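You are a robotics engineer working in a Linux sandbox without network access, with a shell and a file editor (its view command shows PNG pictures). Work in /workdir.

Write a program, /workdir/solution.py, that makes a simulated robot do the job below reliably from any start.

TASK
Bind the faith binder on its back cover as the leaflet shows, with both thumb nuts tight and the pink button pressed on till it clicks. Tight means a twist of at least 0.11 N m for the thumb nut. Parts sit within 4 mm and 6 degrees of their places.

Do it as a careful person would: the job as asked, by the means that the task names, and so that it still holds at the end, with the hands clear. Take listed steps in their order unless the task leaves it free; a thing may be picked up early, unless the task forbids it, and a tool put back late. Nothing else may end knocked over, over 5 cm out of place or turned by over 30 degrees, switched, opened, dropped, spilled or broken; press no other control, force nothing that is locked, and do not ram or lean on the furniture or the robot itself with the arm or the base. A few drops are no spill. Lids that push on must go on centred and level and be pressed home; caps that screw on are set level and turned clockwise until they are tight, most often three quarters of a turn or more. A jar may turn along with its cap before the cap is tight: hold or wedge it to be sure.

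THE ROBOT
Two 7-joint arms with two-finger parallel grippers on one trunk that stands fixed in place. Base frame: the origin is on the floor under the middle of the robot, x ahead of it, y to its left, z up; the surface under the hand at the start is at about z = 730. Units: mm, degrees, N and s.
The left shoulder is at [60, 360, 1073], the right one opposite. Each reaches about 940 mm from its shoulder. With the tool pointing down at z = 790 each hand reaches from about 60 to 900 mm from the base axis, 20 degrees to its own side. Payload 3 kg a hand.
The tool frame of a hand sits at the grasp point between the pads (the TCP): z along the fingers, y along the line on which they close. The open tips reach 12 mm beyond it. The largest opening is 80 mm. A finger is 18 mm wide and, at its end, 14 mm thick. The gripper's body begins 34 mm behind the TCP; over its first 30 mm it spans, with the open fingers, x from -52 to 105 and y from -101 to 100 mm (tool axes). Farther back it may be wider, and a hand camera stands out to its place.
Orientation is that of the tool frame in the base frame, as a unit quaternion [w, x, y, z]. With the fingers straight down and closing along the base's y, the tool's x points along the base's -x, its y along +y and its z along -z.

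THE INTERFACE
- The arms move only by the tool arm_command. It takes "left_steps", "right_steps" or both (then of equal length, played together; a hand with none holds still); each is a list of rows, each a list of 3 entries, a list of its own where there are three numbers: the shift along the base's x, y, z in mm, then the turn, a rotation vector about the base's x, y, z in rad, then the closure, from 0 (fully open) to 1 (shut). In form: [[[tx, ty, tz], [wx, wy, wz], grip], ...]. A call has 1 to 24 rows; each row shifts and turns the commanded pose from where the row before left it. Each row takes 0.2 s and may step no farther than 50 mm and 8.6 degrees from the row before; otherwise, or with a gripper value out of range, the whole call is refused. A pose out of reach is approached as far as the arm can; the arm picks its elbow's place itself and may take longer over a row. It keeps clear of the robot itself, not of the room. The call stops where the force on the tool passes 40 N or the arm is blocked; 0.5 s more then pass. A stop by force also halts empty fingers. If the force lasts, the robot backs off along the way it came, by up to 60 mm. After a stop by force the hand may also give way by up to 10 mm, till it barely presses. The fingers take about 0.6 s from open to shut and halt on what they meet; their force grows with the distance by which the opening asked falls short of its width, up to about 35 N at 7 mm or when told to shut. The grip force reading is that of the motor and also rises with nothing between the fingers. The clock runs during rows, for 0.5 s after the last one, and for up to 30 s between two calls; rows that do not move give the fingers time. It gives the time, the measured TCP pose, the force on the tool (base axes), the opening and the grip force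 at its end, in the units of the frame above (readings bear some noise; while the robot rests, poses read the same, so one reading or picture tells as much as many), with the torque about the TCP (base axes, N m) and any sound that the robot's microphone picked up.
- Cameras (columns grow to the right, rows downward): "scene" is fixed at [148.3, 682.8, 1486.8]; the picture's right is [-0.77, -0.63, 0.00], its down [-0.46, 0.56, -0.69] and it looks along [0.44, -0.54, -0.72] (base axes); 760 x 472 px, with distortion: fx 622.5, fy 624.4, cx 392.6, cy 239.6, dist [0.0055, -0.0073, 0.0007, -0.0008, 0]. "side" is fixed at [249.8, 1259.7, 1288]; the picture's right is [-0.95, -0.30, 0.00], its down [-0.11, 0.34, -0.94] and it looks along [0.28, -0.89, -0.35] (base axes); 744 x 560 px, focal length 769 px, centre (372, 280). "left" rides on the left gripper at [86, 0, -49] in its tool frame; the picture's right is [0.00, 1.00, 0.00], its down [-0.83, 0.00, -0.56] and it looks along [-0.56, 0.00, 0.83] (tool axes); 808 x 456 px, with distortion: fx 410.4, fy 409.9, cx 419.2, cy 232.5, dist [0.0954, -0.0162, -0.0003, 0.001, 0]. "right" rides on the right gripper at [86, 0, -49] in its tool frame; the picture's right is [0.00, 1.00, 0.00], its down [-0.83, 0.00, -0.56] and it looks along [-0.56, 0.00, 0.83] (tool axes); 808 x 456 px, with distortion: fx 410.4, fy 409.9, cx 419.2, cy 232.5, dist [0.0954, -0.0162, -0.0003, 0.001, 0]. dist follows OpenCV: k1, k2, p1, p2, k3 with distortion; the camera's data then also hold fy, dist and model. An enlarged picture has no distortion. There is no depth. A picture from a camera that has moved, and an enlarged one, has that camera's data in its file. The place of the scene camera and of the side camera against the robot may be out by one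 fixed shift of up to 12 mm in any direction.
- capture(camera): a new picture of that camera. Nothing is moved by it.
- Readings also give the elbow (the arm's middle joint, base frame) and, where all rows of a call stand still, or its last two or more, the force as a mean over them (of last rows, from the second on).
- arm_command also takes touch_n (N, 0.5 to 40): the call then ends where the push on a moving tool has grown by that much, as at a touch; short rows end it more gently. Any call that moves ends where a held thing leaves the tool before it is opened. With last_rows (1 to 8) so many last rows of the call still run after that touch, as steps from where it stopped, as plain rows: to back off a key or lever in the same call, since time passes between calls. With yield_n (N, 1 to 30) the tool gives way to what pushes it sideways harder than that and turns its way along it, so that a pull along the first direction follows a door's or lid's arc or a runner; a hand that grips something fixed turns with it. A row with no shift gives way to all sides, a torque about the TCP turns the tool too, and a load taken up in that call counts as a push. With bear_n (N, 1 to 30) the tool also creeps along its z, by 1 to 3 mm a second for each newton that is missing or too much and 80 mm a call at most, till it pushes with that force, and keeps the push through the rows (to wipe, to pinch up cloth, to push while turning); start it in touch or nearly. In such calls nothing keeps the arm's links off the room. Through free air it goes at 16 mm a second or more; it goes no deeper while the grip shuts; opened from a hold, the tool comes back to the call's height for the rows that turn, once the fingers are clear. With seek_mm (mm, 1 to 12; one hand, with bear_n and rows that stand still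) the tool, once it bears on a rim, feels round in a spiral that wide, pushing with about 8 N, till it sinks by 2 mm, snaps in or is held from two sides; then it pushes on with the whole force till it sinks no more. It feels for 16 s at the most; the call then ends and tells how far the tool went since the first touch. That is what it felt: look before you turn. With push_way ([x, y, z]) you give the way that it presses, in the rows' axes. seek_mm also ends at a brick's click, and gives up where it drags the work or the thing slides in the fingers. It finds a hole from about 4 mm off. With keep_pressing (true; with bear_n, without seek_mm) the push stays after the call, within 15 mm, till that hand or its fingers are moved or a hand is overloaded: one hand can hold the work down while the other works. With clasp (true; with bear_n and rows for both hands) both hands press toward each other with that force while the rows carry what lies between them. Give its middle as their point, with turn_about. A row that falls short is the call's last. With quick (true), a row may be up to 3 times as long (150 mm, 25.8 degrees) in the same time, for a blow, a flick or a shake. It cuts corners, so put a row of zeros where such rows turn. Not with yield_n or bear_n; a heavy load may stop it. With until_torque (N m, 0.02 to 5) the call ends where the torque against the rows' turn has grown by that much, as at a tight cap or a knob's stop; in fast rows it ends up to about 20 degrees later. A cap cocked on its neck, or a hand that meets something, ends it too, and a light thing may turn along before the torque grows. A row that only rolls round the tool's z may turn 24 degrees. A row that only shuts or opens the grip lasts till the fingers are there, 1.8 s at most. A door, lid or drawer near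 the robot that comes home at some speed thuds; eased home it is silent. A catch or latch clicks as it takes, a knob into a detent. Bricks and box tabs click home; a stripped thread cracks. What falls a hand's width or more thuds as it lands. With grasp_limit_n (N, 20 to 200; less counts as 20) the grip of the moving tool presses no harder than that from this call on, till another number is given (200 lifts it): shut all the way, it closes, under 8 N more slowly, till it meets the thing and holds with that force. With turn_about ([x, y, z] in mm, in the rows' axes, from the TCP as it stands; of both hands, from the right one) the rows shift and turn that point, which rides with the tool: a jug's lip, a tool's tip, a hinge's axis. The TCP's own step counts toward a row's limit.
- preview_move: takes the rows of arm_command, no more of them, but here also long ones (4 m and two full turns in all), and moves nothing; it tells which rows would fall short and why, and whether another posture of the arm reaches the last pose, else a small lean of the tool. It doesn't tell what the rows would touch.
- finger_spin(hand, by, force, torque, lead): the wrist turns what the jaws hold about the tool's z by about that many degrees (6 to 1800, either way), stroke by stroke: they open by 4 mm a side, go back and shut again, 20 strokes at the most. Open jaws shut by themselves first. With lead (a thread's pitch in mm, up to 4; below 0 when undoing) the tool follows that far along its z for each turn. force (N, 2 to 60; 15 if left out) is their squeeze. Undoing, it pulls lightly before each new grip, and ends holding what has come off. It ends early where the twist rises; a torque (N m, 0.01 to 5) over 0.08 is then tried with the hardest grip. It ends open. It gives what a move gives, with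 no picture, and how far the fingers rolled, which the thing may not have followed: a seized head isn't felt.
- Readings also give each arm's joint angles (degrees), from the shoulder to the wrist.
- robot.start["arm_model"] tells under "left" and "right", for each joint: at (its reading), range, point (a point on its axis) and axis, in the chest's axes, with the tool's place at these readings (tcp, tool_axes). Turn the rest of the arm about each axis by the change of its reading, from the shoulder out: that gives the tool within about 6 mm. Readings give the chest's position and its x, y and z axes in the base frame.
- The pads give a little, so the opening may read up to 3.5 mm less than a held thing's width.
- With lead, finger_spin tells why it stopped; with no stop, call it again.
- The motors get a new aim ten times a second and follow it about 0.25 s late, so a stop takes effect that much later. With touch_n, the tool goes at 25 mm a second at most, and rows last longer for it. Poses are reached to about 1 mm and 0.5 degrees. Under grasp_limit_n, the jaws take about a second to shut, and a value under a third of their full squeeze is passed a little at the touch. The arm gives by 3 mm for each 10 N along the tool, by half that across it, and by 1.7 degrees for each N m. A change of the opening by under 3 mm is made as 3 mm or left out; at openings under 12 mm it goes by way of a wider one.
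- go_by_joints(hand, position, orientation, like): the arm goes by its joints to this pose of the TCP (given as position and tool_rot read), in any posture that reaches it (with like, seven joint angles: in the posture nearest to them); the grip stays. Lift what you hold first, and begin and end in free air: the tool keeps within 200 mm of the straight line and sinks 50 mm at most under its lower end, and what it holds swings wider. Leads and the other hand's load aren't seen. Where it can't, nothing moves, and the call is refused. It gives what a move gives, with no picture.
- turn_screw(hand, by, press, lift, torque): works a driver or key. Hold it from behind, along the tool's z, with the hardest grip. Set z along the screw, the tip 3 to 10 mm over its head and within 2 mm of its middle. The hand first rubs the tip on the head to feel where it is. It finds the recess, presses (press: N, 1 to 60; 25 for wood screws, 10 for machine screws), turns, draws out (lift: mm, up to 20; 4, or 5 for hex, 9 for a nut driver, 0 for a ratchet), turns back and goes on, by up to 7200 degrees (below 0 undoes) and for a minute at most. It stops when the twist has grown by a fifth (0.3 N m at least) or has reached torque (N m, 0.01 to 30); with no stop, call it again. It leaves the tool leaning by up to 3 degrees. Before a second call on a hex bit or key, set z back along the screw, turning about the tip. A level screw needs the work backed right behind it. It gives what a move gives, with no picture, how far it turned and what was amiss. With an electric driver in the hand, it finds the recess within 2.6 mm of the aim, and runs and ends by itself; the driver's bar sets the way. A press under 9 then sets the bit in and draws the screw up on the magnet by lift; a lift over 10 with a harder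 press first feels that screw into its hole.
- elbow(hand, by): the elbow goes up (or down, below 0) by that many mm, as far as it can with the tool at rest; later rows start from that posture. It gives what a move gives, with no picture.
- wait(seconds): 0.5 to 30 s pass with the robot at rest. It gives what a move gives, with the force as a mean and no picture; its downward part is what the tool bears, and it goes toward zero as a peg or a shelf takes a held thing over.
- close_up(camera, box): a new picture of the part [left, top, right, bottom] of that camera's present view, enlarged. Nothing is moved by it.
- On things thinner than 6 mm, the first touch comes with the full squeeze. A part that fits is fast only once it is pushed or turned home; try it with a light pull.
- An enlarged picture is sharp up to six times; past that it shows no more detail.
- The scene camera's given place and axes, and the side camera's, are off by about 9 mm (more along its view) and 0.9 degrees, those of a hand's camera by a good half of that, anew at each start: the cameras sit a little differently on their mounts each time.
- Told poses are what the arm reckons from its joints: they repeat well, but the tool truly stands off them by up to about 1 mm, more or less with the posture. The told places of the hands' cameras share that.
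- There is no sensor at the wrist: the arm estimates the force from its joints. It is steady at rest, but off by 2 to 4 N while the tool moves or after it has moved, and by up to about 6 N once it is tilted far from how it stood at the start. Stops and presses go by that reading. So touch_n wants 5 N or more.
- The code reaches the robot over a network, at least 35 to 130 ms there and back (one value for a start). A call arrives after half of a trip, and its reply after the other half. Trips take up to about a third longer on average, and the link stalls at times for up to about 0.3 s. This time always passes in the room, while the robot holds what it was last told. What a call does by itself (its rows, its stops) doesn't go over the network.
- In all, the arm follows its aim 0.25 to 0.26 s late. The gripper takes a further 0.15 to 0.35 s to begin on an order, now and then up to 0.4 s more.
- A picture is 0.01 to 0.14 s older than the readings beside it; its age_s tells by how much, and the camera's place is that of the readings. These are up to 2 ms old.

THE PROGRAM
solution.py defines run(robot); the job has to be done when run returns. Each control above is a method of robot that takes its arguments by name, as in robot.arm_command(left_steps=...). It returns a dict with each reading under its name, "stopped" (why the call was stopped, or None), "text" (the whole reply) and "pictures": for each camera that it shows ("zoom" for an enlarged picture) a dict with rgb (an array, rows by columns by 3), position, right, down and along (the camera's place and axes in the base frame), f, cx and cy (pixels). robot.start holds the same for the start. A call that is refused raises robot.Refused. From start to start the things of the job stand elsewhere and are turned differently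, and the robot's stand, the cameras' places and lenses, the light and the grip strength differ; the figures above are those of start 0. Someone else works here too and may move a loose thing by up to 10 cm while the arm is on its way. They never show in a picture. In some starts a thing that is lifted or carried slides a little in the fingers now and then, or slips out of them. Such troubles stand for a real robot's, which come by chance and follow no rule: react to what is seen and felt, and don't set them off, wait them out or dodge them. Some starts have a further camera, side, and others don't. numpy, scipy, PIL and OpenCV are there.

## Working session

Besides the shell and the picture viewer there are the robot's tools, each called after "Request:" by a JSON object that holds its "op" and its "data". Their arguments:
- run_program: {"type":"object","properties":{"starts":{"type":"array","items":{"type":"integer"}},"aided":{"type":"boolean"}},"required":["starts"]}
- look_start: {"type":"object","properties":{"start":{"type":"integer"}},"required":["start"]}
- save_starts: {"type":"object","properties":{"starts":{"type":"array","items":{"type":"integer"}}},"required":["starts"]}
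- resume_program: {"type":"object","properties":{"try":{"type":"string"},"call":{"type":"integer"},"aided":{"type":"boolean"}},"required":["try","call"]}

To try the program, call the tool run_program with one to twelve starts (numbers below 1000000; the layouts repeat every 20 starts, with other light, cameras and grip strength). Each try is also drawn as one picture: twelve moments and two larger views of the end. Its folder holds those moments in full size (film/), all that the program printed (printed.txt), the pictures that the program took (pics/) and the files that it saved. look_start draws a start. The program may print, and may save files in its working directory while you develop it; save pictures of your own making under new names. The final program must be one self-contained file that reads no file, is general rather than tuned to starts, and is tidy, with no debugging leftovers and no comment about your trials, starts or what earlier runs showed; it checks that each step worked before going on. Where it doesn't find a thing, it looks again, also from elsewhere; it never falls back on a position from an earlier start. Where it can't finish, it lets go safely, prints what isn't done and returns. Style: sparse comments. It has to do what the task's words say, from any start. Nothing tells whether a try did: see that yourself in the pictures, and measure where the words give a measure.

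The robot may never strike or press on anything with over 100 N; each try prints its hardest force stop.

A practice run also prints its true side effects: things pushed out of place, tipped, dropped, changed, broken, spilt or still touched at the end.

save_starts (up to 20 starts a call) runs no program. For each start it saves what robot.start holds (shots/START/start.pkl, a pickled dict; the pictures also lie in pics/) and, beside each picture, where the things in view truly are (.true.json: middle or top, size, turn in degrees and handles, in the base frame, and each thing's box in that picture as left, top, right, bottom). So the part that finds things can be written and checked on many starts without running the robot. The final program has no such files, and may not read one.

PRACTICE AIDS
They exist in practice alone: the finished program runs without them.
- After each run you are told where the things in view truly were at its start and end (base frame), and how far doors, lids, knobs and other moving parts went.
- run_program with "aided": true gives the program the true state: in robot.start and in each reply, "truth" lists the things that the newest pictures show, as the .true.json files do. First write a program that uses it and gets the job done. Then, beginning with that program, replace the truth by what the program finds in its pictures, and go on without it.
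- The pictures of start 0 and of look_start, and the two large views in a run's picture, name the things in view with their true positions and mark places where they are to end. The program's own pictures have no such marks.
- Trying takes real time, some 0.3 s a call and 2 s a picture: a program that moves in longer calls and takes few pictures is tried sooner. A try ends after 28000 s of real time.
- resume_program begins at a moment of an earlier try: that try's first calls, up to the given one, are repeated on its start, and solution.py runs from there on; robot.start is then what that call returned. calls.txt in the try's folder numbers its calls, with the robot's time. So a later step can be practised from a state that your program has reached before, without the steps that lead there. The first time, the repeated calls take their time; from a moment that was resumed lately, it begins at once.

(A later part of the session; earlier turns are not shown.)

Request:
{"op": "run_program", "data": {"starts": [100,123,146,169,192,215], "aided": false}}

```text
start 100: the program ran to its end; ended at 1009 s after 495 calls; force stops 0; side effects: none; picture: runs/029_start100/film.png
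truly, at the start (base frame, mm): green album page middle [857.0, -287.0, 744.0], turned 109.0 degrees; wooden spacer middle [611.0, -102.0, 743.0], turned 16.0 degrees; wooden spacer middle [566.0, 143.0, 743.0], turned 40.0 degrees; yellow album page middle [777.0, 200.0, 744.0], turned -90.0 degrees; wooden spacer middle [506.0, 117.0, 735.0], turned 165.0 degrees; wooden spacer middle [458.0, 27.0, 735.0], turned -7.0 degrees; rainbow album page middle [815.0, 373.0, 744.0], turned 81.0 degrees; wooden spacer middle [530.0, 33.0, 737.0], turned -94.0 degrees; wooden spacer middle [414.0, -246.0, 735.0], turned -88.0 degrees; striped album page middle [777.0, -136.0, 744.0], turned -90.0 degrees; wooden spacer middle [484.0, -16.0, 735.0], turned 179.0 degrees; wooden spacer middle [572.0, -256.0, 743.0], turned 89.0 degrees; front cover middle [517.0, 351.0, 743.0], turned -112.0 degrees; thumb nut middle [652.0, 219.0, 744.0], turned 113.0 degrees; thumb nut middle [565.0, 101.0, 744.0], turned 94.0 degrees; pink cover button middle [621.0, -211.0, 743.0], turned 75.0 degrees
truly, at the end (base frame, mm): green album page middle [685.0, 33.0, 748.0], turned -90.0 degrees; wooden spacer middle [645.0, 79.0, 750.0], turned 61.0 degrees; wooden spacer middle [724.0, 78.0, 750.0], turned 59.0 degrees; yellow album page middle [685.0, 33.0, 761.0], turned -90.0 degrees; wooden spacer middle [724.0, 79.0, 763.0], turned -178.0 degrees; wooden spacer middle [644.0, 79.0, 776.0], turned 41.0 degrees; rainbow album page middle [685.0, 33.0, 774.0], turned -90.0 degrees; wooden spacer middle [725.0, 79.0, 776.0], turned 0.0 degrees; wooden spacer middle [645.0, 79.0, 789.0], turned -119.0 degrees; striped album page middle [685.0, 33.0, 787.0], turned -90.0 degrees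; wooden spacer middle [644.0, 78.0, 763.0], turned -121.0 degrees; wooden spacer middle [724.0, 79.0, 789.0], turned 61.0 degrees; front cover middle [685.0, 31.0, 801.0], turned -89.0 degrees; thumb nut middle [645.0, 79.0, 805.0], turned 157.0 degrees; thumb nut middle [725.0, 79.0, 805.0], turned 177.0 degrees; pink cover button middle [646.0, 18.0, 803.0], turned 77.0 degrees
setback: the thumb nut is no longer there
The binder is bound.

start 123: the program ran to its end; ended at 1276 s after 652 calls; force stops 0; side effects: none; picture: runs/029_start123/film.png
truly, at the start (base frame, mm): green album page middle [737.0, -267.0, 744.0], turned 76.0 degrees; wooden spacer middle [421.0, -47.0, 735.0], turned -16.0 degrees; wooden spacer middle [448.0, -171.0, 735.0], turned -170.0 degrees; yellow album page middle [727.0, 250.0, 744.0], turned -90.0 degrees; wooden spacer middle [518.0, 75.0, 743.0], turned 134.0 degrees; wooden spacer middle [529.0, -72.0, 743.0], turned -32.0 degrees; rainbow album page middle [751.0, 413.0, 744.0], turned -108.0 degrees; wooden spacer middle [519.0, -334.0, 735.0], turned 59.0 degrees; wooden spacer middle [463.0, -108.0, 735.0], turned -66.0 degrees; striped album page middle [727.0, -86.0, 744.0], turned -90.0 degrees; wooden spacer middle [507.0, -291.0, 743.0], turned 27.0 degrees; wooden spacer middle [483.0, -238.0, 737.0], turned 84.0 degrees; front cover middle [454.0, 266.0, 742.0], turned -1.0 degrees; thumb nut middle [561.0, 430.0, 744.0], turned 127.0 degrees; thumb nut middle [443.0, 89.0, 736.0], turned -11.0 degrees; pink cover button middle [607.0, -80.0, 743.0], turned 178.0 degrees
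truly, at the end (base frame, mm): green album page middle [635.0, 82.0, 748.0], turned -90.0 degrees; wooden spacer middle [675.0, 128.0, 763.0], turned 29.0 degrees; wooden spacer middle [675.0, 128.0, 776.0], turned 161.0 degrees; yellow album page middle [635.0, 82.0, 761.0], turned -90.0 degrees; wooden spacer middle [675.0, 128.0, 750.0], turned 116.0 degrees; wooden spacer middle [596.0, 129.0, 750.0], turned -58.0 degrees; rainbow album page middle [635.0, 83.0, 774.0], turned -90.0 degrees; wooden spacer middle [595.0, 129.0, 763.0], turned -102.0 degrees; striped album page middle [636.0, 83.0, 787.0], turned -90.0 degrees; wooden spacer middle [676.0, 129.0, 789.0], turned -1.0 degrees; wooden spacer middle [595.0, 128.0, 776.0], turned -135.0 degrees; front cover middle [635.0, 80.0, 801.0], turned -90.0 degrees; thumb nut middle [595.0, 129.0, 805.0], turned 112.0 degrees; thumb nut middle [675.0, 129.0, 805.0], turned -25.0 degrees; pink cover button middle [595.0, 68.0, 803.0], turned 118.0 degrees; shut purple tin middle [550.0, 580.0, 740.0], turned -78.0 degrees
setback: the yellow page slipped out of the fingers
setback: the yellow page slipped out of the fingers
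setback: the front cover slipped out of the fingers
The binder is bound.

start 146: the program ran to its end; ended at 1178 s after 580 calls; force stops 0; side effects: none; picture: runs/029_start146/film.png
truly, at the start (base frame, mm): green album page middle [827.0, -236.0, 744.0], turned -90.0 degrees; wooden spacer middle [514.0, 21.0, 735.0], turned 98.0 degrees; wooden spacer middle [690.0, -5.0, 743.0], turned -143.0 degrees; yellow album page middle [827.0, 250.0, 744.0], turned -90.0 degrees; wooden spacer middle [576.0, -33.0, 737.0], turned 41.0 degrees; wooden spacer middle [584.0, -324.0, 735.0], turned 84.0 degrees; rainbow album page middle [916.0, 418.0, 744.0], turned -114.0 degrees; wooden spacer middle [628.0, -22.0, 743.0], turned -58.0 degrees; wooden spacer middle [468.0, -179.0, 735.0], turned 12.0 degrees; striped album page middle [794.0, -83.0, 744.0], turned 0.0 degrees; wooden spacer middle [440.0, -76.0, 735.0], turned 57.0 degrees; wooden spacer middle [537.0, 80.0, 735.0], turned 9.0 degrees; front cover middle [662.0, 408.0, 745.0], turned -6.0 degrees; thumb nut middle [619.0, 228.0, 744.0], turned -166.0 degrees; thumb nut middle [683.0, 256.0, 744.0], turned 75.0 degrees; pink cover button middle [610.0, -92.0, 743.0], turned -53.0 degrees
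truly, at the end (base frame, mm): green album page middle [734.0, 82.0, 748.0], turned -90.0 degrees; wooden spacer middle [695.0, 128.0, 763.0], turned 118.0 degrees; wooden spacer middle [775.0, 127.0, 750.0], turned -62.0 degrees; yellow album page middle [734.0, 82.0, 761.0], turned -91.0 degrees; wooden spacer middle [775.0, 128.0, 776.0], turned 179.0 degrees; wooden spacer middle [695.0, 128.0, 789.0], turned 99.0 degrees; rainbow album page middle [735.0, 82.0, 774.0], turned -91.0 degrees; wooden spacer middle [695.0, 127.0, 750.0], turned -39.0 degrees; wooden spacer middle [775.0, 128.0, 789.0], turned 0.0 degrees; striped album page middle [735.0, 83.0, 787.0], turned -90.0 degrees; wooden spacer middle [695.0, 128.0, 776.0], turned 59.0 degrees; wooden spacer middle [775.0, 127.0, 763.0], turned 40.0 degrees; front cover middle [736.0, 80.0, 801.0], turned -90.0 degrees; thumb nut middle [775.0, 128.0, 805.0], turned -137.0 degrees; thumb nut middle [695.0, 128.0, 805.0], turned 67.0 degrees; pink cover button middle [696.0, 68.0, 803.0], turned -36.0 degrees
The binder is bound.

start 169: the program ran to its end; ended at 967 s after 469 calls; force stops 0; side effects: none; picture: runs/029_start169/film.png
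truly, at the start (base frame, mm): green album page middle [777.0, -311.0, 744.0], turned -170.0 degrees; wooden spacer middle [482.0, 10.0, 735.0], turned -119.0 degrees; wooden spacer middle [483.0, -216.0, 735.0], turned -159.0 degrees; yellow album page middle [727.0, 200.0, 744.0], turned -90.0 degrees; wooden spacer middle [506.0, -25.0, 743.0], turned 86.0 degrees; wooden spacer middle [414.0, -48.0, 735.0], turned 163.0 degrees; rainbow album page middle [693.0, 368.0, 744.0], turned -59.0 degrees; wooden spacer middle [481.0, -361.0, 735.0], turned -170.0 degrees; wooden spacer middle [576.0, -77.0, 743.0], turned 52.0 degrees; striped album page middle [727.0, -136.0, 744.0], turned -90.0 degrees; wooden spacer middle [534.0, -280.0, 743.0], turned 104.0 degrees; wooden spacer middle [536.0, -380.0, 735.0], turned 107.0 degrees; front cover middle [519.0, 299.0, 745.0], turned 2.0 degrees; thumb nut middle [426.0, 13.0, 736.0], turned 126.0 degrees; thumb nut middle [524.0, 39.0, 744.0], turned 44.0 degrees; pink cover button middle [597.0, -354.0, 743.0], turned -73.0 degrees
truly, at the end (base frame, mm): green album page middle [634.0, 33.0, 748.0], turned -90.0 degrees; wooden spacer middle [675.0, 78.0, 763.0], turned -121.0 degrees; wooden spacer middle [675.0, 79.0, 776.0], turned -157.0 degrees; yellow album page middle [635.0, 32.0, 761.0], turned -91.0 degrees; wooden spacer middle [595.0, 79.0, 750.0], turned 58.0 degrees; wooden spacer middle [596.0, 79.0, 763.0], turned -153.0 degrees; rainbow album page middle [636.0, 32.0, 774.0], turned -91.0 degrees; wooden spacer middle [676.0, 79.0, 789.0], turned 178.0 degrees; wooden spacer middle [675.0, 78.0, 750.0], turned 25.0 degrees; striped album page middle [636.0, 33.0, 787.0], turned -90.0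 degrees; wooden spacer middle [596.0, 79.0, 776.0], turned 89.0 degrees; wooden spacer middle [596.0, 79.0, 789.0], turned -165.0 degrees; front cover middle [636.0, 31.0, 801.0], turned -90.0 degrees; thumb nut middle [595.0, 79.0, 805.0], turned 168.0 degrees; thumb nut middle [675.0, 78.0, 805.0], turned 15.0 degrees; pink cover button middle [596.0, 19.0, 803.0], turned -73.0 degrees
setback: the thumb nut is no longer there
The binder is bound.

start 192: the program ran to its end; ended at 1071 s after 522 calls; force stops 0; side effects: none; picture: runs/029_start192/film.png
truly, at the start (base frame, mm): green album page middle [804.0, -356.0, 744.0], turned -152.0 degrees; wooden spacer middle [526.0, -161.0, 743.0], turned -2.0 degrees; wooden spacer middle [468.0, 7.0, 735.0], turned 175.0 degrees; yellow album page middle [727.0, 150.0, 744.0], turned -90.0 degrees; wooden spacer middle [581.0, -429.0, 735.0], turned 139.0 degrees; wooden spacer middle [502.0, 68.0, 743.0], turned -7.0 degrees; rainbow album page middle [820.0, 328.0, 744.0], turned -104.0 degrees; wooden spacer middle [381.0, -102.0, 735.0], turned -155.0 degrees; wooden spacer middle [489.0, -384.0, 739.0], turned -62.0 degrees; striped album page middle [727.0, -186.0, 744.0], turned -90.0 degrees; wooden spacer middle [380.0, -305.0, 735.0], turned 172.0 degrees; wooden spacer middle [505.0, -346.0, 743.0], turned -57.0 degrees; front cover middle [473.0, 267.0, 743.0], turned 105.0 degrees; thumb nut middle [516.0, 5.0, 744.0], turned -150.0 degrees; thumb nut middle [609.0, 391.0, 740.0], turned -2.0 degrees; pink cover button middle [551.0, -239.0, 743.0], turned -32.0 degrees
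truly, at the end (base frame, mm): green album page middle [634.0, -17.0, 748.0], turned -90.0 degrees; wooden spacer middle [595.0, 29.0, 750.0], turned -36.0 degrees; wooden spacer middle [675.0, 28.0, 763.0], turned -155.0 degrees; yellow album page middle [635.0, -18.0, 761.0], turned -90.0 degrees; wooden spacer middle [595.0, 29.0, 789.0], turned -122.0 degrees; wooden spacer middle [675.0, 28.0, 750.0], turned -19.0 degrees; rainbow album page middle [635.0, -18.0, 774.0], turned -91.0 degrees; wooden spacer middle [595.0, 29.0, 763.0], turned -96.0 degrees; wooden spacer middle [675.0, 28.0, 789.0], turned -122.0 degrees; striped album page middle [635.0, -17.0, 787.0], turned -90.0 degrees; wooden spacer middle [595.0, 29.0, 776.0], turned 157.0 degrees; wooden spacer middle [675.0, 28.0, 776.0], turned -61.0 degrees; front cover middle [635.0, -19.0, 801.0], turned -90.0 degrees; thumb nut middle [675.0, 28.0, 805.0], turned 69.0 degrees; thumb nut middle [595.0, 29.0, 805.0], turned -68.0 degrees; pink cover button middle [595.0, -31.0, 803.0], turned -29.0 degrees
setback: the striped page slipped out of the fingers
The binder is bound.

start 215: the program ran to its end; ended at 1127 s after 559 calls; force stops 0; side effects: none; picture: runs/029_start215/film.png
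truly, at the start (base frame, mm): green album page middle [818.0, -265.0, 744.0], turned -19.0 degrees; wooden spacer middle [501.0, -58.0, 743.0], turned 140.0 degrees; wooden spacer middle [535.0, -257.0, 743.0], turned -153.0 degrees; yellow album page middle [727.0, 250.0, 744.0], turned -90.0 degrees; wooden spacer middle [453.0, -149.0, 735.0], turned -32.0 degrees; wooden spacer middle [609.0, -172.0, 743.0], turned 126.0 degrees; rainbow album page middle [714.0, 437.0, 744.0], turned 83.0 degrees; wooden spacer middle [417.0, -78.0, 735.0], turned 94.0 degrees; wooden spacer middle [486.0, -97.0, 735.0], turned -93.0 degrees; striped album page middle [727.0, -86.0, 744.0], turned -90.0 degrees; wooden spacer middle [542.0, -12.0, 743.0], turned 98.0 degrees; wooden spacer middle [438.0, -8.0, 735.0], turned 76.0 degrees; front cover middle [561.0, 375.0, 745.0], turned 0.0 degrees; thumb nut middle [451.0, 267.0, 736.0], turned -112.0 degrees; thumb nut middle [517.0, 156.0, 744.0], turned -76.0 degrees; pink cover button middle [382.0, -127.0, 735.0], turned -54.0 degrees
truly, at the end (base frame, mm): green album page middle [635.0, 83.0, 748.0], turned -90.0 degrees; wooden spacer middle [595.0, 129.0, 750.0], turned 121.0 degrees; wooden spacer middle [596.0, 129.0, 789.0], turned 179.0 degrees; yellow album page middle [636.0, 82.0, 761.0], turned -90.0 degrees; wooden spacer middle [675.0, 129.0, 789.0], turned -61.0 degrees; wooden spacer middle [596.0, 129.0, 776.0], turned 120.0 degrees; rainbow album page middle [635.0, 83.0, 774.0], turned -91.0 degrees; wooden spacer middle [676.0, 129.0, 776.0], turned 61.0 degrees; wooden spacer middle [595.0, 130.0, 763.0], turned -93.0 degrees; striped album page middle [637.0, 83.0, 787.0], turned -89.0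 degrees; wooden spacer middle [675.0, 128.0, 750.0], turned 59.0 degrees; wooden spacer middle [675.0, 129.0, 763.0], turned 121.0 degrees; front cover middle [635.0, 81.0, 801.0], turned -90.0 degrees; thumb nut middle [595.0, 129.0, 805.0], turned -157.0 degrees; thumb nut middle [675.0, 129.0, 805.0], turned 156.0 degrees; pink cover button middle [595.0, 70.0, 803.0], turned -55.0 degrees
setback: the green page did not go on
The binder is bound.
```

```bash
cd /workdir && md5sum solution.py; ls runs/029_start123 runs/029_start123/film; ls runs/029_start123/pics | grep png | wc -l; ls runs/029_start123/pics | grep png | tail -62 | tr '\n' ' '; cat dev/mont.py
```

```text
132e3753a3ed38c4896eb5d95d1ec423  solution.py
runs/029_start123:
calls.txt
film
film.png
pics
printed.txt
solution.py

runs/029_start123/film:
00_0s.png
01_41s.png
02_89s.png
03_133s.png
04_186s.png
05_259s.png
06_406s.png
07_562s.png
08_732s.png
09_856s.png
10_1122s.png
11_1276s.png
185
490_zoom.png 492_zoom.png 495_zoom.png 497_zoom.png 500_zoom.png 503_zoom.png 505_zoom.png 507_zoom.png 509_zoom.png 511_zoom.png 515_zoom.png 517_zoom.png 519_zoom.png 521_zoom.png 523_zoom.png 526_zoom.png 530_zoom.png 532_zoom.png 536_zoom.png 538_zoom.png 541_zoom.png 544_zoom.png 546_zoom.png 548_zoom.png 550_zoom.png 552_zoom.png 554_zoom.png 558_zoom.png 561_zoom.png 563_zoom.png 565_zoom.png 567_zoom.png 570_zoom.png 573_zoom.png 587_zoom.png 590_zoom.png 597_zoom.png 602_zoom.png 606_zoom.png 608_zoom.png 611_zoom.png 616_zoom.png 620_zoom.png 625_zoom.png 630_zoom.png 637_zoom.png 639_zoom.png 642_zoom.png 646_zoom.png 650_zoom.png 656_zoom.png 661_zoom.png 668_zoom.png 670_zoom.png 676_zoom.png 679_zoom.png 682_zoom.png 686_zoom.png 690_zoom.png 692_zoom.png 694_zoom.png 703_zoom.png import sys,cv2,numpy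 as np,os
# usage: mont.py cols scale files...
cols=int(sys.argv[1]); sc=float(sys.argv[2]); ims=[]
for f in sys.argv[3:]:
    im=cv2.imread(f)
    if im is None: print('missing',f); continue
    im=cv2.resize(im,None,fx=sc,fy=sc,interpolation=cv2.INTER_AREA)
    cv2.putText(im,os.path.basename(f)[:-4],(4,14),0,.5,(0,0,255),1)
    ims.append(im)
H=max(i.shape[0] for i in ims); W=max(i.shape[1] for i in ims)
ims=[cv2.copyMakeBorder(i,0,H-i.shape[0],0,W-i.shape[1],cv2.BORDER_CONSTANT) for i in ims]
while len(ims)%cols: ims.append(np.zeros_like(ims[0]))
cv2.imwrite('/tmp/a.png',np.vstack([np.hstack(ims[k:k+cols]) for k in range(0,len(ims),cols)]))
```

View /workdir/runs/029_start123/film.png

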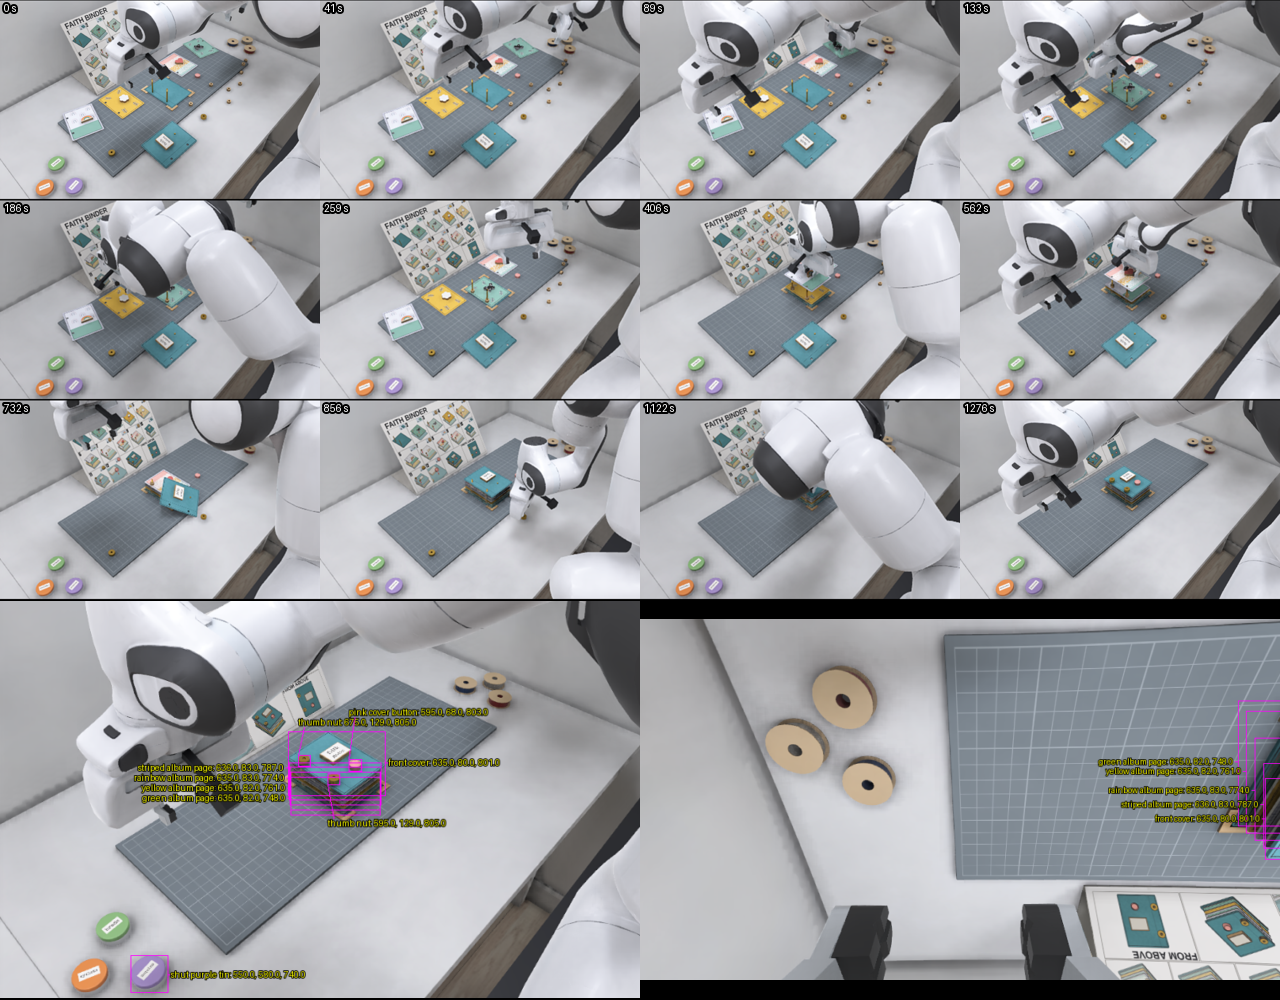

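```bash
cd /workdir/runs/029_start123/pics && python3 /workdir/dev/mont.py 4 0.45 587_zoom.png 590_zoom.png 597_zoom.png 602_zoom.png 606_zoom.png 608_zoom.png 611_zoom.png 616_zoom.png 620_zoom.png 625_zoom.png 630_zoom.png 637_zoom.png 639_zoom.png 642_zoom.png 646_zoom.png 650_zoom.png 554_zoom.png 558_zoom.png 561_zoom.png 563_zoom.png 565_zoom.png 567_zoom.png 570_zoom.png 573_zoom.png
```

```text
(no output)
```

View /tmp/a.png

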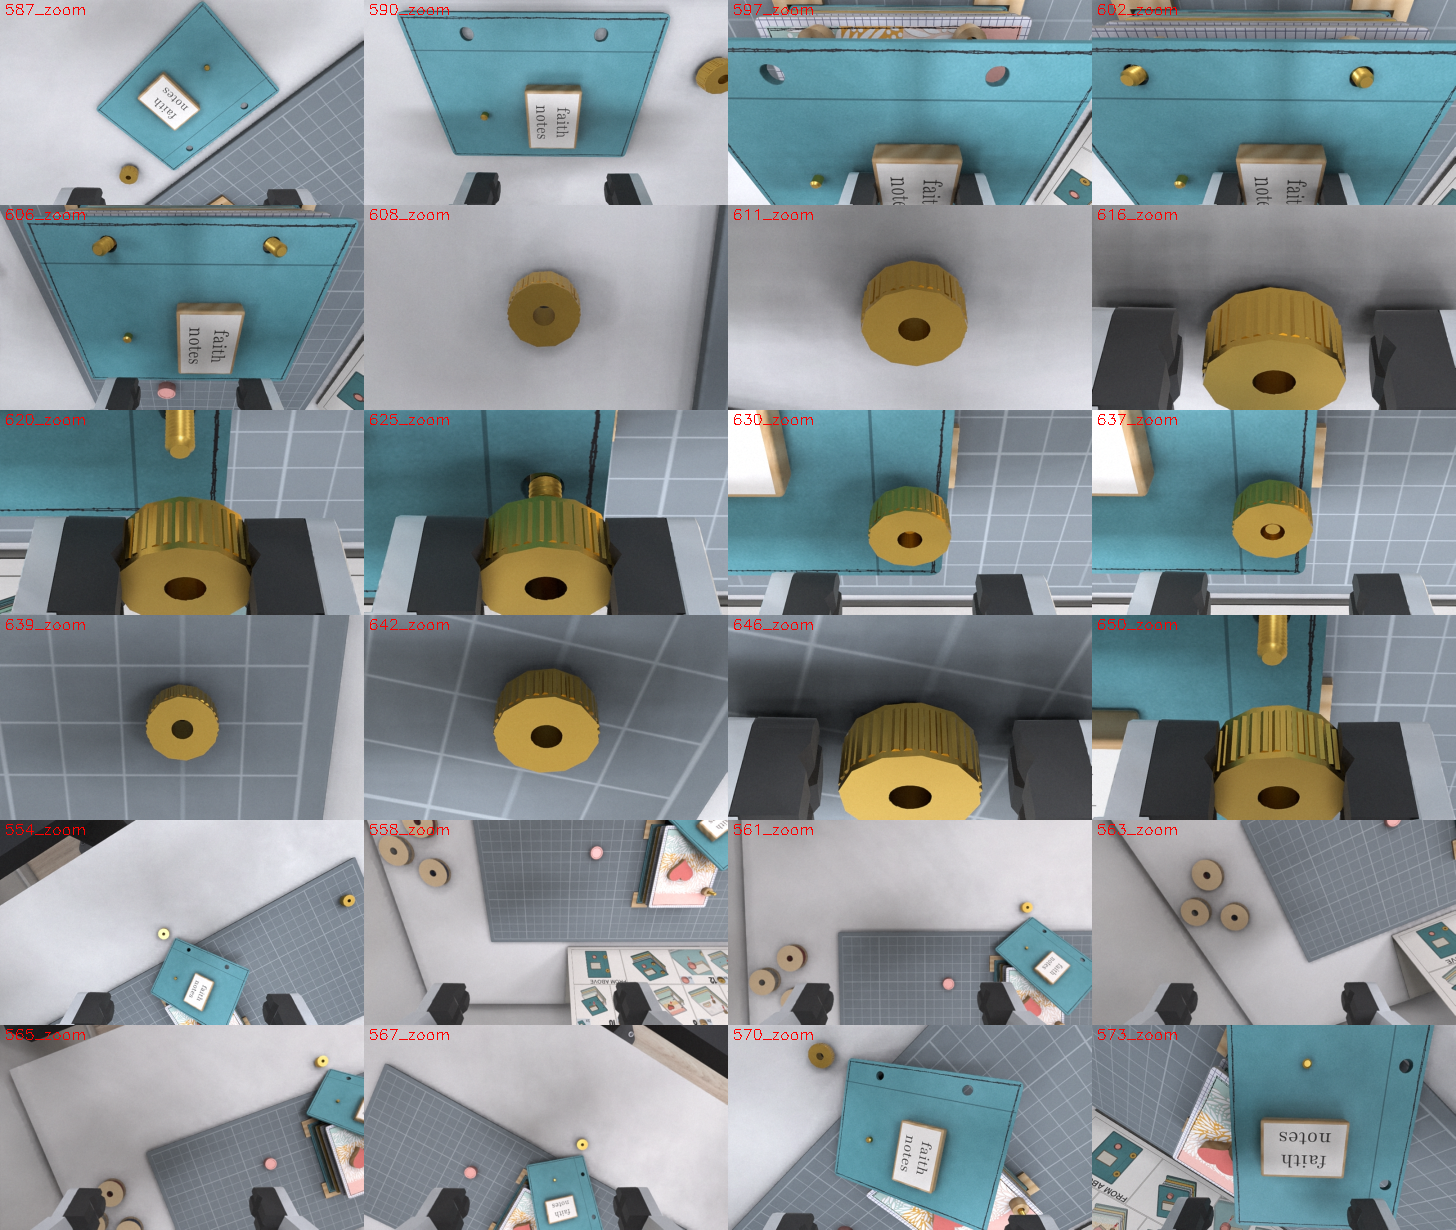

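View /workdir/runs/029_start123/pics/597_zoom.png

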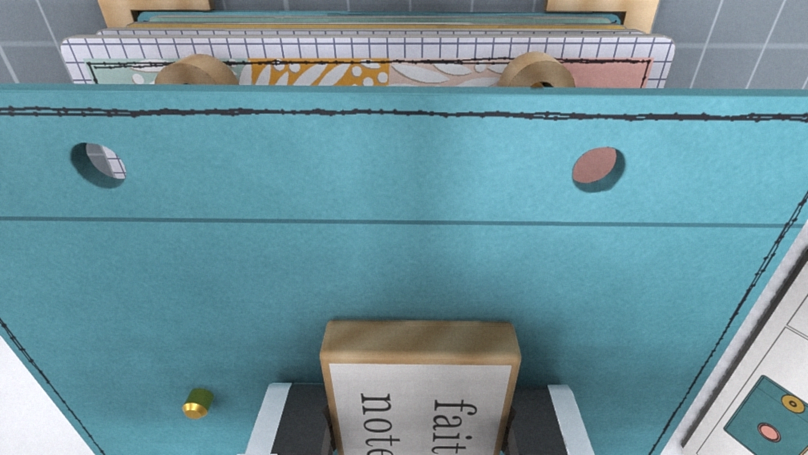

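Request:
{"op": "run_program", "data": {"starts": [221,244,267,290,313,336], "aided": false}}

```text
start 221: the program ran to its end; ended at 982 s after 489 calls; force stops 0; side effects: none; picture: runs/030_start221/film.png
truly, at the start (base frame, mm): green album page middle [753.0, -352.0, 744.0], turned 6.0 degrees; wooden spacer middle [577.0, -145.0, 743.0], turned -22.0 degrees; wooden spacer middle [355.0, -164.0, 735.0], turned 73.0 degrees; yellow album page middle [727.0, 200.0, 744.0], turned -90.0 degrees; wooden spacer middle [507.0, 80.0, 743.0], turned 96.0 degrees; wooden spacer middle [486.0, -220.0, 738.0], turned -61.0 degrees; rainbow album page middle [768.0, 367.0, 744.0], turned 108.0 degrees; wooden spacer middle [520.0, -268.0, 743.0], turned -20.0 degrees; wooden spacer middle [568.0, -268.0, 743.0], turned -140.0 degrees; striped album page middle [714.0, -126.0, 744.0], turned 10.0 degrees; wooden spacer middle [515.0, -326.0, 743.0], turned -95.0 degrees; wooden spacer middle [549.0, -85.0, 743.0], turned -53.0 degrees; front cover middle [371.0, 108.0, 737.0], turned 12.0 degrees; thumb nut middle [569.0, 198.0, 744.0], turned 37.0 degrees; thumb nut middle [483.0, -139.0, 736.0], turned 8.0 degrees; pink cover button middle [603.0, -204.0, 743.0], turned -47.0 degrees
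truly, at the end (base frame, mm): green album page middle [636.0, 34.0, 748.0], turned -90.0 degrees; wooden spacer middle [676.0, 79.0, 763.0], turned -60.0 degrees; wooden spacer middle [675.0, 79.0, 789.0], turned 60.0 degrees; yellow album page middle [636.0, 33.0, 761.0], turned -90.0 degrees; wooden spacer middle [675.0, 79.0, 750.0], turned 64.0 degrees; wooden spacer middle [595.0, 80.0, 763.0], turned -91.0 degrees; rainbow album page middle [635.0, 33.0, 774.0], turned -91.0 degrees; wooden spacer middle [596.0, 79.0, 776.0], turned -38.0 degrees; wooden spacer middle [676.0, 79.0, 776.0], turned -160.0 degrees; striped album page middle [636.0, 34.0, 787.0], turned -90.0 degrees; wooden spacer middle [595.0, 80.0, 789.0], turned -97.0 degrees; wooden spacer middle [596.0, 79.0, 750.0], turned -81.0 degrees; front cover middle [636.0, 32.0, 801.0], turned -90.0 degrees; thumb nut middle [595.0, 79.0, 805.0], turned 80.0 degrees; thumb nut middle [675.0, 79.0, 805.0], turned 20.0 degrees; pink cover button middle [596.0, 20.0, 803.0], turned -47.0 degrees
The binder is bound.

start 244: the program ran to its end; ended at 1622 s after 1037 calls; force stops 0; side effects: none; picture: runs/030_start244/film.png
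truly, at the start (base frame, mm): green album page middle [834.0, -259.0, 744.0], turned 150.0 degrees; wooden spacer middle [451.0, -28.0, 735.0], turned 108.0 degrees; wooden spacer middle [531.0, 25.0, 737.0], turned -79.0 degrees; yellow album page middle [777.0, 250.0, 744.0], turned -90.0 degrees; wooden spacer middle [579.0, -206.0, 743.0], turned 82.0 degrees; wooden spacer middle [648.0, -111.0, 743.0], turned -153.0 degrees; rainbow album page middle [841.0, 465.0, 744.0], turned -26.0 degrees; wooden spacer middle [435.0, 72.0, 735.0], turned 175.0 degrees; wooden spacer middle [393.0, -181.0, 735.0], turned -174.0 degrees; striped album page middle [777.0, -86.0, 744.0], turned -90.0 degrees; wooden spacer middle [640.0, -181.0, 743.0], turned -54.0 degrees; wooden spacer middle [562.0, 97.0, 743.0], turned -162.0 degrees; front cover middle [560.0, 365.0, 745.0], turned -49.0 degrees; thumb nut middle [589.0, -56.0, 744.0], turned -160.0 degrees; thumb nut middle [578.0, 139.0, 744.0], turned 8.0 degrees; pink cover button middle [496.0, -172.0, 735.0], turned 56.0 degrees
truly, at the end (base frame, mm): green album page middle [685.0, 83.0, 748.0], turned -90.0 degrees; wooden spacer middle [724.0, 129.0, 763.0], turned 154.0 degrees; wooden spacer middle [645.0, 129.0, 750.0], turned 121.0 degrees; yellow album page middle [685.0, 84.0, 761.0], turned -90.0 degrees; wooden spacer middle [724.0, 128.0, 789.0], turned -31.0 degrees; wooden spacer middle [724.0, 129.0, 776.0], turned -179.0 degrees; rainbow album page middle [685.0, 84.0, 774.0], turned -90.0 degrees; wooden spacer middle [645.0, 128.0, 763.0], turned -139.0 degrees; wooden spacer middle [644.0, 129.0, 791.0], turned 157.0 degrees; striped album page middle [685.0, 83.0, 788.0], turned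 -90.0 degrees; wooden spacer middle [644.0, 129.0, 776.0], turned -59.0 degrees; wooden spacer middle [724.0, 128.0, 750.0], turned 179.0 degrees; front cover middle [687.0, 79.0, 806.0], turned -88.0 degrees; thumb nut middle [589.0, -56.0, 744.0], turned -160.0 degrees; thumb nut middle [505.0, 77.0, 736.0], turned -82.0 degrees; pink cover button middle [496.0, -172.0, 735.0], turned 56.0 degrees
setback: the front cover did not go on
setback: the front cover does not lie flat on the posts
setback: the front cover was not found
setback: the front cover was not found
setback: the front cover was not found
setback: the front cover was not found
setback: the front cover was not found
setback: the front cover was not found
Not done: the front cover, thumb nut 1, thumb nut 2, checking the first thumb nut, the button

start 267: the program ran to its end; ended at 1869 s after 1082 calls; force stops 0; side effects: none; picture: runs/030_start267/film.png
truly, at the start (base frame, mm): green album page middle [778.0, -352.0, 744.0], turned 96.0 degrees; wooden spacer middle [452.0, 98.0, 735.0], turned -60.0 degrees; wooden spacer middle [529.0, -291.0, 743.0], turned -164.0 degrees; yellow album page middle [727.0, 200.0, 744.0], turned -90.0 degrees; wooden spacer middle [449.0, -116.0, 735.0], turned 175.0 degrees; wooden spacer middle [522.0, 49.0, 743.0], turned 128.0 degrees; rainbow album page middle [823.0, 370.0, 744.0], turned -105.0 degrees; wooden spacer middle [498.0, -190.0, 743.0], turned 116.0 degrees; wooden spacer middle [482.0, -288.0, 735.0], turned -114.0 degrees; striped album page middle [727.0, -136.0, 744.0], turned -90.0 degrees; wooden spacer middle [498.0, -147.0, 743.0], turned -101.0 degrees; wooden spacer middle [506.0, -41.0, 743.0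], turned 107.0 degrees; front cover middle [552.0, 363.0, 745.0], turned 104.0 degrees; thumb nut middle [573.0, 194.0, 744.0], turned -15.0 degrees; thumb nut middle [510.0, 214.0, 744.0], turned -166.0 degrees; pink cover button middle [403.0, -138.0, 735.0], turned 85.0 degrees
truly, at the end (base frame, mm): green album page middle [637.0, 32.0, 748.0], turned -90.0 degrees; wooden spacer middle [676.0, 79.0, 763.0], turned -29.0 degrees; wooden spacer middle [676.0, 80.0, 789.0], turned -179.0 degrees; yellow album page middle [636.0, 33.0, 761.0], turned -89.0 degrees; wooden spacer middle [595.0, 79.0, 763.0], turned -139.0 degrees; wooden spacer middle [675.0, 78.0, 750.0], turned 99.0 degrees; rainbow album page middle [635.0, 33.0, 774.0], turned -91.0 degrees; wooden spacer middle [596.0, 79.0, 776.0], turned 102.0 degrees; wooden spacer middle [596.0, 79.0, 789.0], turned -120.0 degrees; striped album page middle [637.0, 33.0, 787.0], turned -89.0 degrees; wooden spacer middle [676.0, 79.0, 776.0], turned -118.0 degrees; wooden spacer middle [596.0, 78.0, 750.0], turned 59.0 degrees; front cover middle [637.0, 31.0, 801.0], turned -89.0 degrees; thumb nut middle [675.0, 79.0, 805.0], turned 70.0 degrees; thumb nut middle [595.0, 79.0, 805.0], turned -110.0 degrees; pink cover button middle [597.0, 15.0, 807.0], turned 68.0 degrees
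setback: the button is not on its stud
setback: the button was not found
setback: the button was not found
setback: the button was not found
setback: the button was not found
setback: the button was not found
setback: the button was not found
setback: the button was not found
Not done: the button

start 290: the program ran to its end; ended at 1105 s after 537 calls; force stops 0; side effects: none; picture: runs/030_start290/film.png
truly, at the start (base frame, mm): green album page middle [720.0, -296.0, 744.0], turned 75.0 degrees; wooden spacer middle [554.0, -209.0, 743.0], turned -108.0 degrees; wooden spacer middle [561.0, 224.0, 743.0], turned -70.0 degrees; yellow album page middle [727.0, 250.0, 744.0], turned -90.0 degrees; wooden spacer middle [601.0, -224.0, 743.0], turned -13.0 degrees; wooden spacer middle [511.0, -222.0, 743.0], turned 41.0 degrees; rainbow album page middle [739.0, 442.0, 744.0], turned 51.0 degrees; wooden spacer middle [541.0, -116.0, 743.0], turned -26.0 degrees; wooden spacer middle [410.0, -80.0, 735.0], turned 84.0 degrees; striped album page middle [727.0, -86.0, 744.0], turned -90.0 degrees; wooden spacer middle [422.0, -194.0, 735.0], turned -139.0 degrees; wooden spacer middle [445.0, -100.0, 735.0], turned -74.0 degrees; front cover middle [463.0, 389.0, 743.0], turned -67.0 degrees; thumb nut middle [531.0, 39.0, 744.0], turned 97.0 degrees; thumb nut middle [510.0, 91.0, 744.0], turned -76.0 degrees; pink cover button middle [465.0, 76.0, 735.0], turned -84.0 degrees
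truly, at the end (base frame, mm): green album page middle [635.0, 82.0, 748.0], turned -89.0 degrees; wooden spacer middle [674.0, 128.0, 776.0], turned -119.0 degrees; wooden spacer middle [674.0, 127.0, 750.0], turned 12.0 degrees; yellow album page middle [635.0, 82.0, 761.0], turned -89.0 degrees; wooden spacer middle [594.0, 127.0, 776.0], turned -28.0 degrees; wooden spacer middle [675.0, 128.0, 789.0], turned 27.0 degrees; rainbow album page middle [635.0, 81.0, 774.0], turned -90.0 degrees; wooden spacer middle [595.0, 127.0, 750.0], turned -60.0 degrees; wooden spacer middle [595.0, 127.0, 763.0], turned 99.0 degrees; striped album page middle [635.0, 82.0, 787.0], turned -90.0 degrees; wooden spacer middle [594.0, 127.0, 789.0], turned -179.0 degrees; wooden spacer middle [674.0, 127.0, 763.0], turned -118.0 degrees; front cover middle [634.0, 79.0, 801.0], turned -90.0 degrees; thumb nut middle [594.0, 128.0, 805.0], turned 173.0 degrees; thumb nut middle [674.0, 128.0, 805.0], turned -135.0 degrees; pink cover button middle [594.0, 67.0, 803.0], turned -68.0 degrees
setback: the spacer slipped out of the fingers
The binder is bound.

start 313: the program ran to its end; ended at 1027 s after 492 calls; force stops 0; side effects: none; picture: runs/030_start313/film.png
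truly, at the start (base frame, mm): green album page middle [728.0, -360.0, 744.0], turned -139.0 degrees; wooden spacer middle [507.0, -275.0, 743.0], turned 135.0 degrees; wooden spacer middle [519.0, -18.0, 743.0], turned -89.0 degrees; yellow album page middle [710.0, 152.0, 744.0], turned -180.0 degrees; wooden spacer middle [530.0, -313.0, 743.0], turned 14.0 degrees; wooden spacer middle [394.0, -271.0, 735.0], turned 158.0 degrees; rainbow album page middle [727.0, 300.0, 744.0], turned -90.0 degrees; wooden spacer middle [542.0, -194.0, 743.0], turned -125.0 degrees; wooden spacer middle [487.0, -422.0, 738.0], turned 101.0 degrees; striped album page middle [727.0, -186.0, 744.0], turned -90.0 degrees; wooden spacer middle [459.0, 20.0, 735.0], turned -100.0 degrees; wooden spacer middle [523.0, -394.0, 743.0], turned 21.0 degrees; front cover middle [503.0, 292.0, 745.0], turned 53.0 degrees; thumb nut middle [486.0, -62.0, 738.0], turned 81.0 degrees; thumb nut middle [555.0, -150.0, 744.0], turned -151.0 degrees; pink cover button middle [409.0, -88.0, 735.0], turned 40.0 degrees
truly, at the end (base frame, mm): green album page middle [635.0, -17.0, 748.0], turned -90.0 degrees; wooden spacer middle [596.0, 28.0, 763.0], turned 120.0 degrees; wooden spacer middle [675.0, 28.0, 750.0], turned -123.0 degrees; yellow album page middle [635.0, -17.0, 761.0], turned -90.0 degrees; wooden spacer middle [675.0, 28.0, 776.0], turned -1.0 degrees; wooden spacer middle [595.0, 29.0, 776.0], turned 141.0 degrees; rainbow album page middle [636.0, -16.0, 774.0], turned -90.0 degrees; wooden spacer middle [675.0, 28.0, 763.0], turned -137.0 degrees; wooden spacer middle [595.0, 29.0, 789.0], turned 84.0 degrees; striped album page middle [635.0, -16.0, 787.0], turned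 -90.0 degrees; wooden spacer middle [595.0, 29.0, 750.0], turned 60.0 degrees; wooden spacer middle [675.0, 29.0, 789.0], turned 21.0 degrees; front cover middle [635.0, -19.0, 801.0], turned -91.0 degrees; thumb nut middle [595.0, 29.0, 805.0], turned 50.0 degrees; thumb nut middle [675.0, 28.0, 805.0], turned 149.0 degrees; pink cover button middle [595.0, -30.0, 803.0], turned 70.0 degrees
setback: the spacer is no longer there
The binder is bound.

start 336: the program ran to its end; ended at 1236 s after 622 calls; force stops 0; side effects: none; picture: runs/030_start336/film.png
truly, at the start (base frame, mm): green album page middle [754.0, -320.0, 744.0], turned 155.0 degrees; wooden spacer middle [528.0, -83.0, 743.0], turned -54.0 degrees; wooden spacer middle [556.0, -323.0, 743.0], turned -55.0 degrees; yellow album page middle [727.0, 200.0, 744.0], turned -90.0 degrees; wooden spacer middle [591.0, -117.0, 743.0], turned -150.0 degrees; wooden spacer middle [415.0, 17.0, 735.0], turned 25.0 degrees; rainbow album page middle [688.0, 371.0, 744.0], turned 35.0 degrees; wooden spacer middle [502.0, -160.0, 743.0], turned -42.0 degrees; wooden spacer middle [602.0, -381.0, 735.0], turned -39.0 degrees; striped album page middle [727.0, -136.0, 744.0], turned -90.0 degrees; wooden spacer middle [516.0, -354.0, 743.0], turned -180.0 degrees; wooden spacer middle [402.0, 68.0, 735.0], turned -143.0 degrees; front cover middle [473.0, 349.0, 743.0], turned -83.0 degrees; thumb nut middle [523.0, 29.0, 744.0], turned -6.0 degrees; thumb nut middle [577.0, 124.0, 744.0], turned 89.0 degrees; pink cover button middle [444.0, -294.0, 735.0], turned 100.0 degrees
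truly, at the end (base frame, mm): green album page middle [635.0, 32.0, 748.0], turned -89.0 degrees; wooden spacer middle [674.0, 78.0, 750.0], turned -78.0 degrees; wooden spacer middle [595.0, 79.0, 776.0], turned -59.0 degrees; yellow album page middle [636.0, 32.0, 761.0], turned -90.0 degrees; wooden spacer middle [595.0, 79.0, 750.0], turned -180.0 degrees; wooden spacer middle [675.0, 79.0, 763.0], turned 60.0 degrees; rainbow album page middle [636.0, 33.0, 774.0], turned -90.0 degrees; wooden spacer middle [675.0, 79.0, 776.0], turned 59.0 degrees; wooden spacer middle [595.0, 79.0, 789.0], turned 58.0 degrees; striped album page middle [635.0, 33.0, 787.0], turned -90.0 degrees; wooden spacer middle [675.0, 79.0, 789.0], turned 180.0 degrees; wooden spacer middle [595.0, 78.0, 763.0], turned -98.0 degrees; front cover middle [635.0, 30.0, 801.0], turned -89.0 degrees; thumb nut middle [595.0, 79.0, 805.0], turned -157.0 degrees; thumb nut middle [675.0, 79.0, 805.0], turned -54.0 degrees; pink cover button middle [596.0, 18.0, 803.0], turned 102.0 degrees
setback: the thumb nut slipped out of the fingers
setback: the spacer slipped out of the fingers
setback: the spacer is no longer there
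setback: the front cover slipped out of the fingers
The binder is bound.
```

```bash
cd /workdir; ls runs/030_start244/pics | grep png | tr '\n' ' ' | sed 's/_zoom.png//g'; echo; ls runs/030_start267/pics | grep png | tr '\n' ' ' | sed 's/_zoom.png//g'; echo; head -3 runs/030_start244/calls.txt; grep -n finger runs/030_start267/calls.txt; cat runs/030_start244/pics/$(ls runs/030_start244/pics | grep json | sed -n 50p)
```

```text
000_left.png 000_right.png 000_scene.png 000_side.png 004 007 009 012 014 017 022 024 027 029 032 035 038 039 041 042 046 047 050 051 053 057 061 074 080 090 096 1000 1003 1009 1011 1013 1015 1017 1019 101 1023 1025 1027 1029 1031 1035 1037 1040 1042 1046 1048 1051 1054 1056 1059 105 1061 1063 1065 1070 1072 1074 1076 1078 1081 1084 1086 1092 1094 1097 109 114 120 125 130 132 137 141 153 156 161 165 170 175 177 180 188 194 198 200 204 208 212 218 222 224 227 232 236 241 246 248 251 264 267 275 280 285 288 291 295 306 309 314 318 323 327 331 335 339 343 348 353 355 358 365 371 375 377 380 384 396 399 404 408 413 417 420 423 428 432 437 441 444 448 455 460 463 468 471 477 489 491 495 497 501 503 506 513 518 520 522 525 528 535 537 539 541 543 545 549 551 553 555 558 561 563 566 568 572 574 576 579 582 585 587 589 591 593 597 599 601 603 605 608 611 613 618 620 623 629 631 633 635 637 639 643 645 647 649 652 655 657 660 662 666 668 671 674 676 678 680 682 685 689 691 693 695 697 699 702 705 707 711 713 715 719 725 727 729 731 733 735 739 741 743 745 747 750 752 755 757 762 764 767 770 772 774 776 778 780 785 787 789 791 793 796 800 802 806 808 812 819 821 823 825 827 829 834 836 838 840 842 846 848 851 853 858 860 863 866 868 870 872 874 876 881 883 885 887 889 894 898 900 905 907 910 916 918 920 922 924 926 930 932 934 936 939 942 944 947 949 953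 955 958 961 963 965 967 969 971 975 977 979 981 983 987 990 992 996 998 
000_left.png 000_right.png 000_scene.png 000_side.png 004 007 009 012 014 017 022 024 027 029 032 035 038 039 041 042 046 047 050 051 055 059 069 075 080 084 087 092 097 1000 1004 1006 1008 1011 1014 1017 1019 1021 1023 1025 1027 102 1031 1033 1035 1037 1039 1041 1044 1046 1052 1054 1058 1060 1063 1066 1068 1070 1072 1074 1077 107 1081 1083 1085 1087 1089 1091 1094 1097 1099 109 1103 1106 1109 1112 1114 1116 1118 1120 1122 1126 1128 1130 1132 1134 1136 113 1140 117 122 128 132 136 139 149 154 159 161 164 169 173 179 183 185 189 193 198 203 207 210 213 222 227 232 235 238 243 247 252 257 259 262 266 270 276 280 282 285 294 299 304 306 309 313 318 323 327 329 332 336 341 346 350 353 357 365 370 375 377 380 384 388 393 398 405 407 410 414 418 423 428 435 437 443 446 449 453 458 460 462 471 478 480 484 486 489 491 495 497 499 501 503 505 509 511 513 515 517 519 522 525 527 532 534 537 540 542 544 546 548 550 554 556 558 560 562 564 568 574 576 580 582 585 588 590 592 594 596 598 602 604 606 608 610 613 616 619 621 625 627 630 633 635 637 639 641 643 647 649 653 655 657 659 662 668 670 674 676 679 681 684 687 691 693 695 697 699 701 705 707 709 711 713 715 718 720 723 725 729 731 734 736 738 741 743 745 749 751 753 755 757 759 761 767 769 773 775 778 780 783 785 787 789 792 794 798 800 802 804 806 808 811 814 816 820 822 825 827 829 831 833 835 839 841 843 846 848 850 852 859 861 865 867 870 872 875 877 879 881 883 885 889 891 893 896 898 901 904 907 909 913 915 918 920 922 924 926 928 932 934 936 938 940 942 944 950 952 957 959 962 964 967 969 971 973 975 977 981 983 985 987 989 991 994 997 
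1 0.9 s arm_command
2 2.5 s arm_command
3 4.6 s arm_command
351:351 590.0 s finger_spin
358:358 674.2 s finger_spin
379:379 764.1 s finger_spin
386:386 848.8 s finger_spin
394:394 871.0 s finger_spin
{"position": [584.2, -169.2, 1147.3], "right": [-0.004, 1.0, -0.0049], "down": [0.9138, 0.0056, 0.4061], "along": [0.4061, -0.0029, -0.9138], "f": 420.2, "cx": 414.2, "cy": 231.7, "age_s": 0.029}
```

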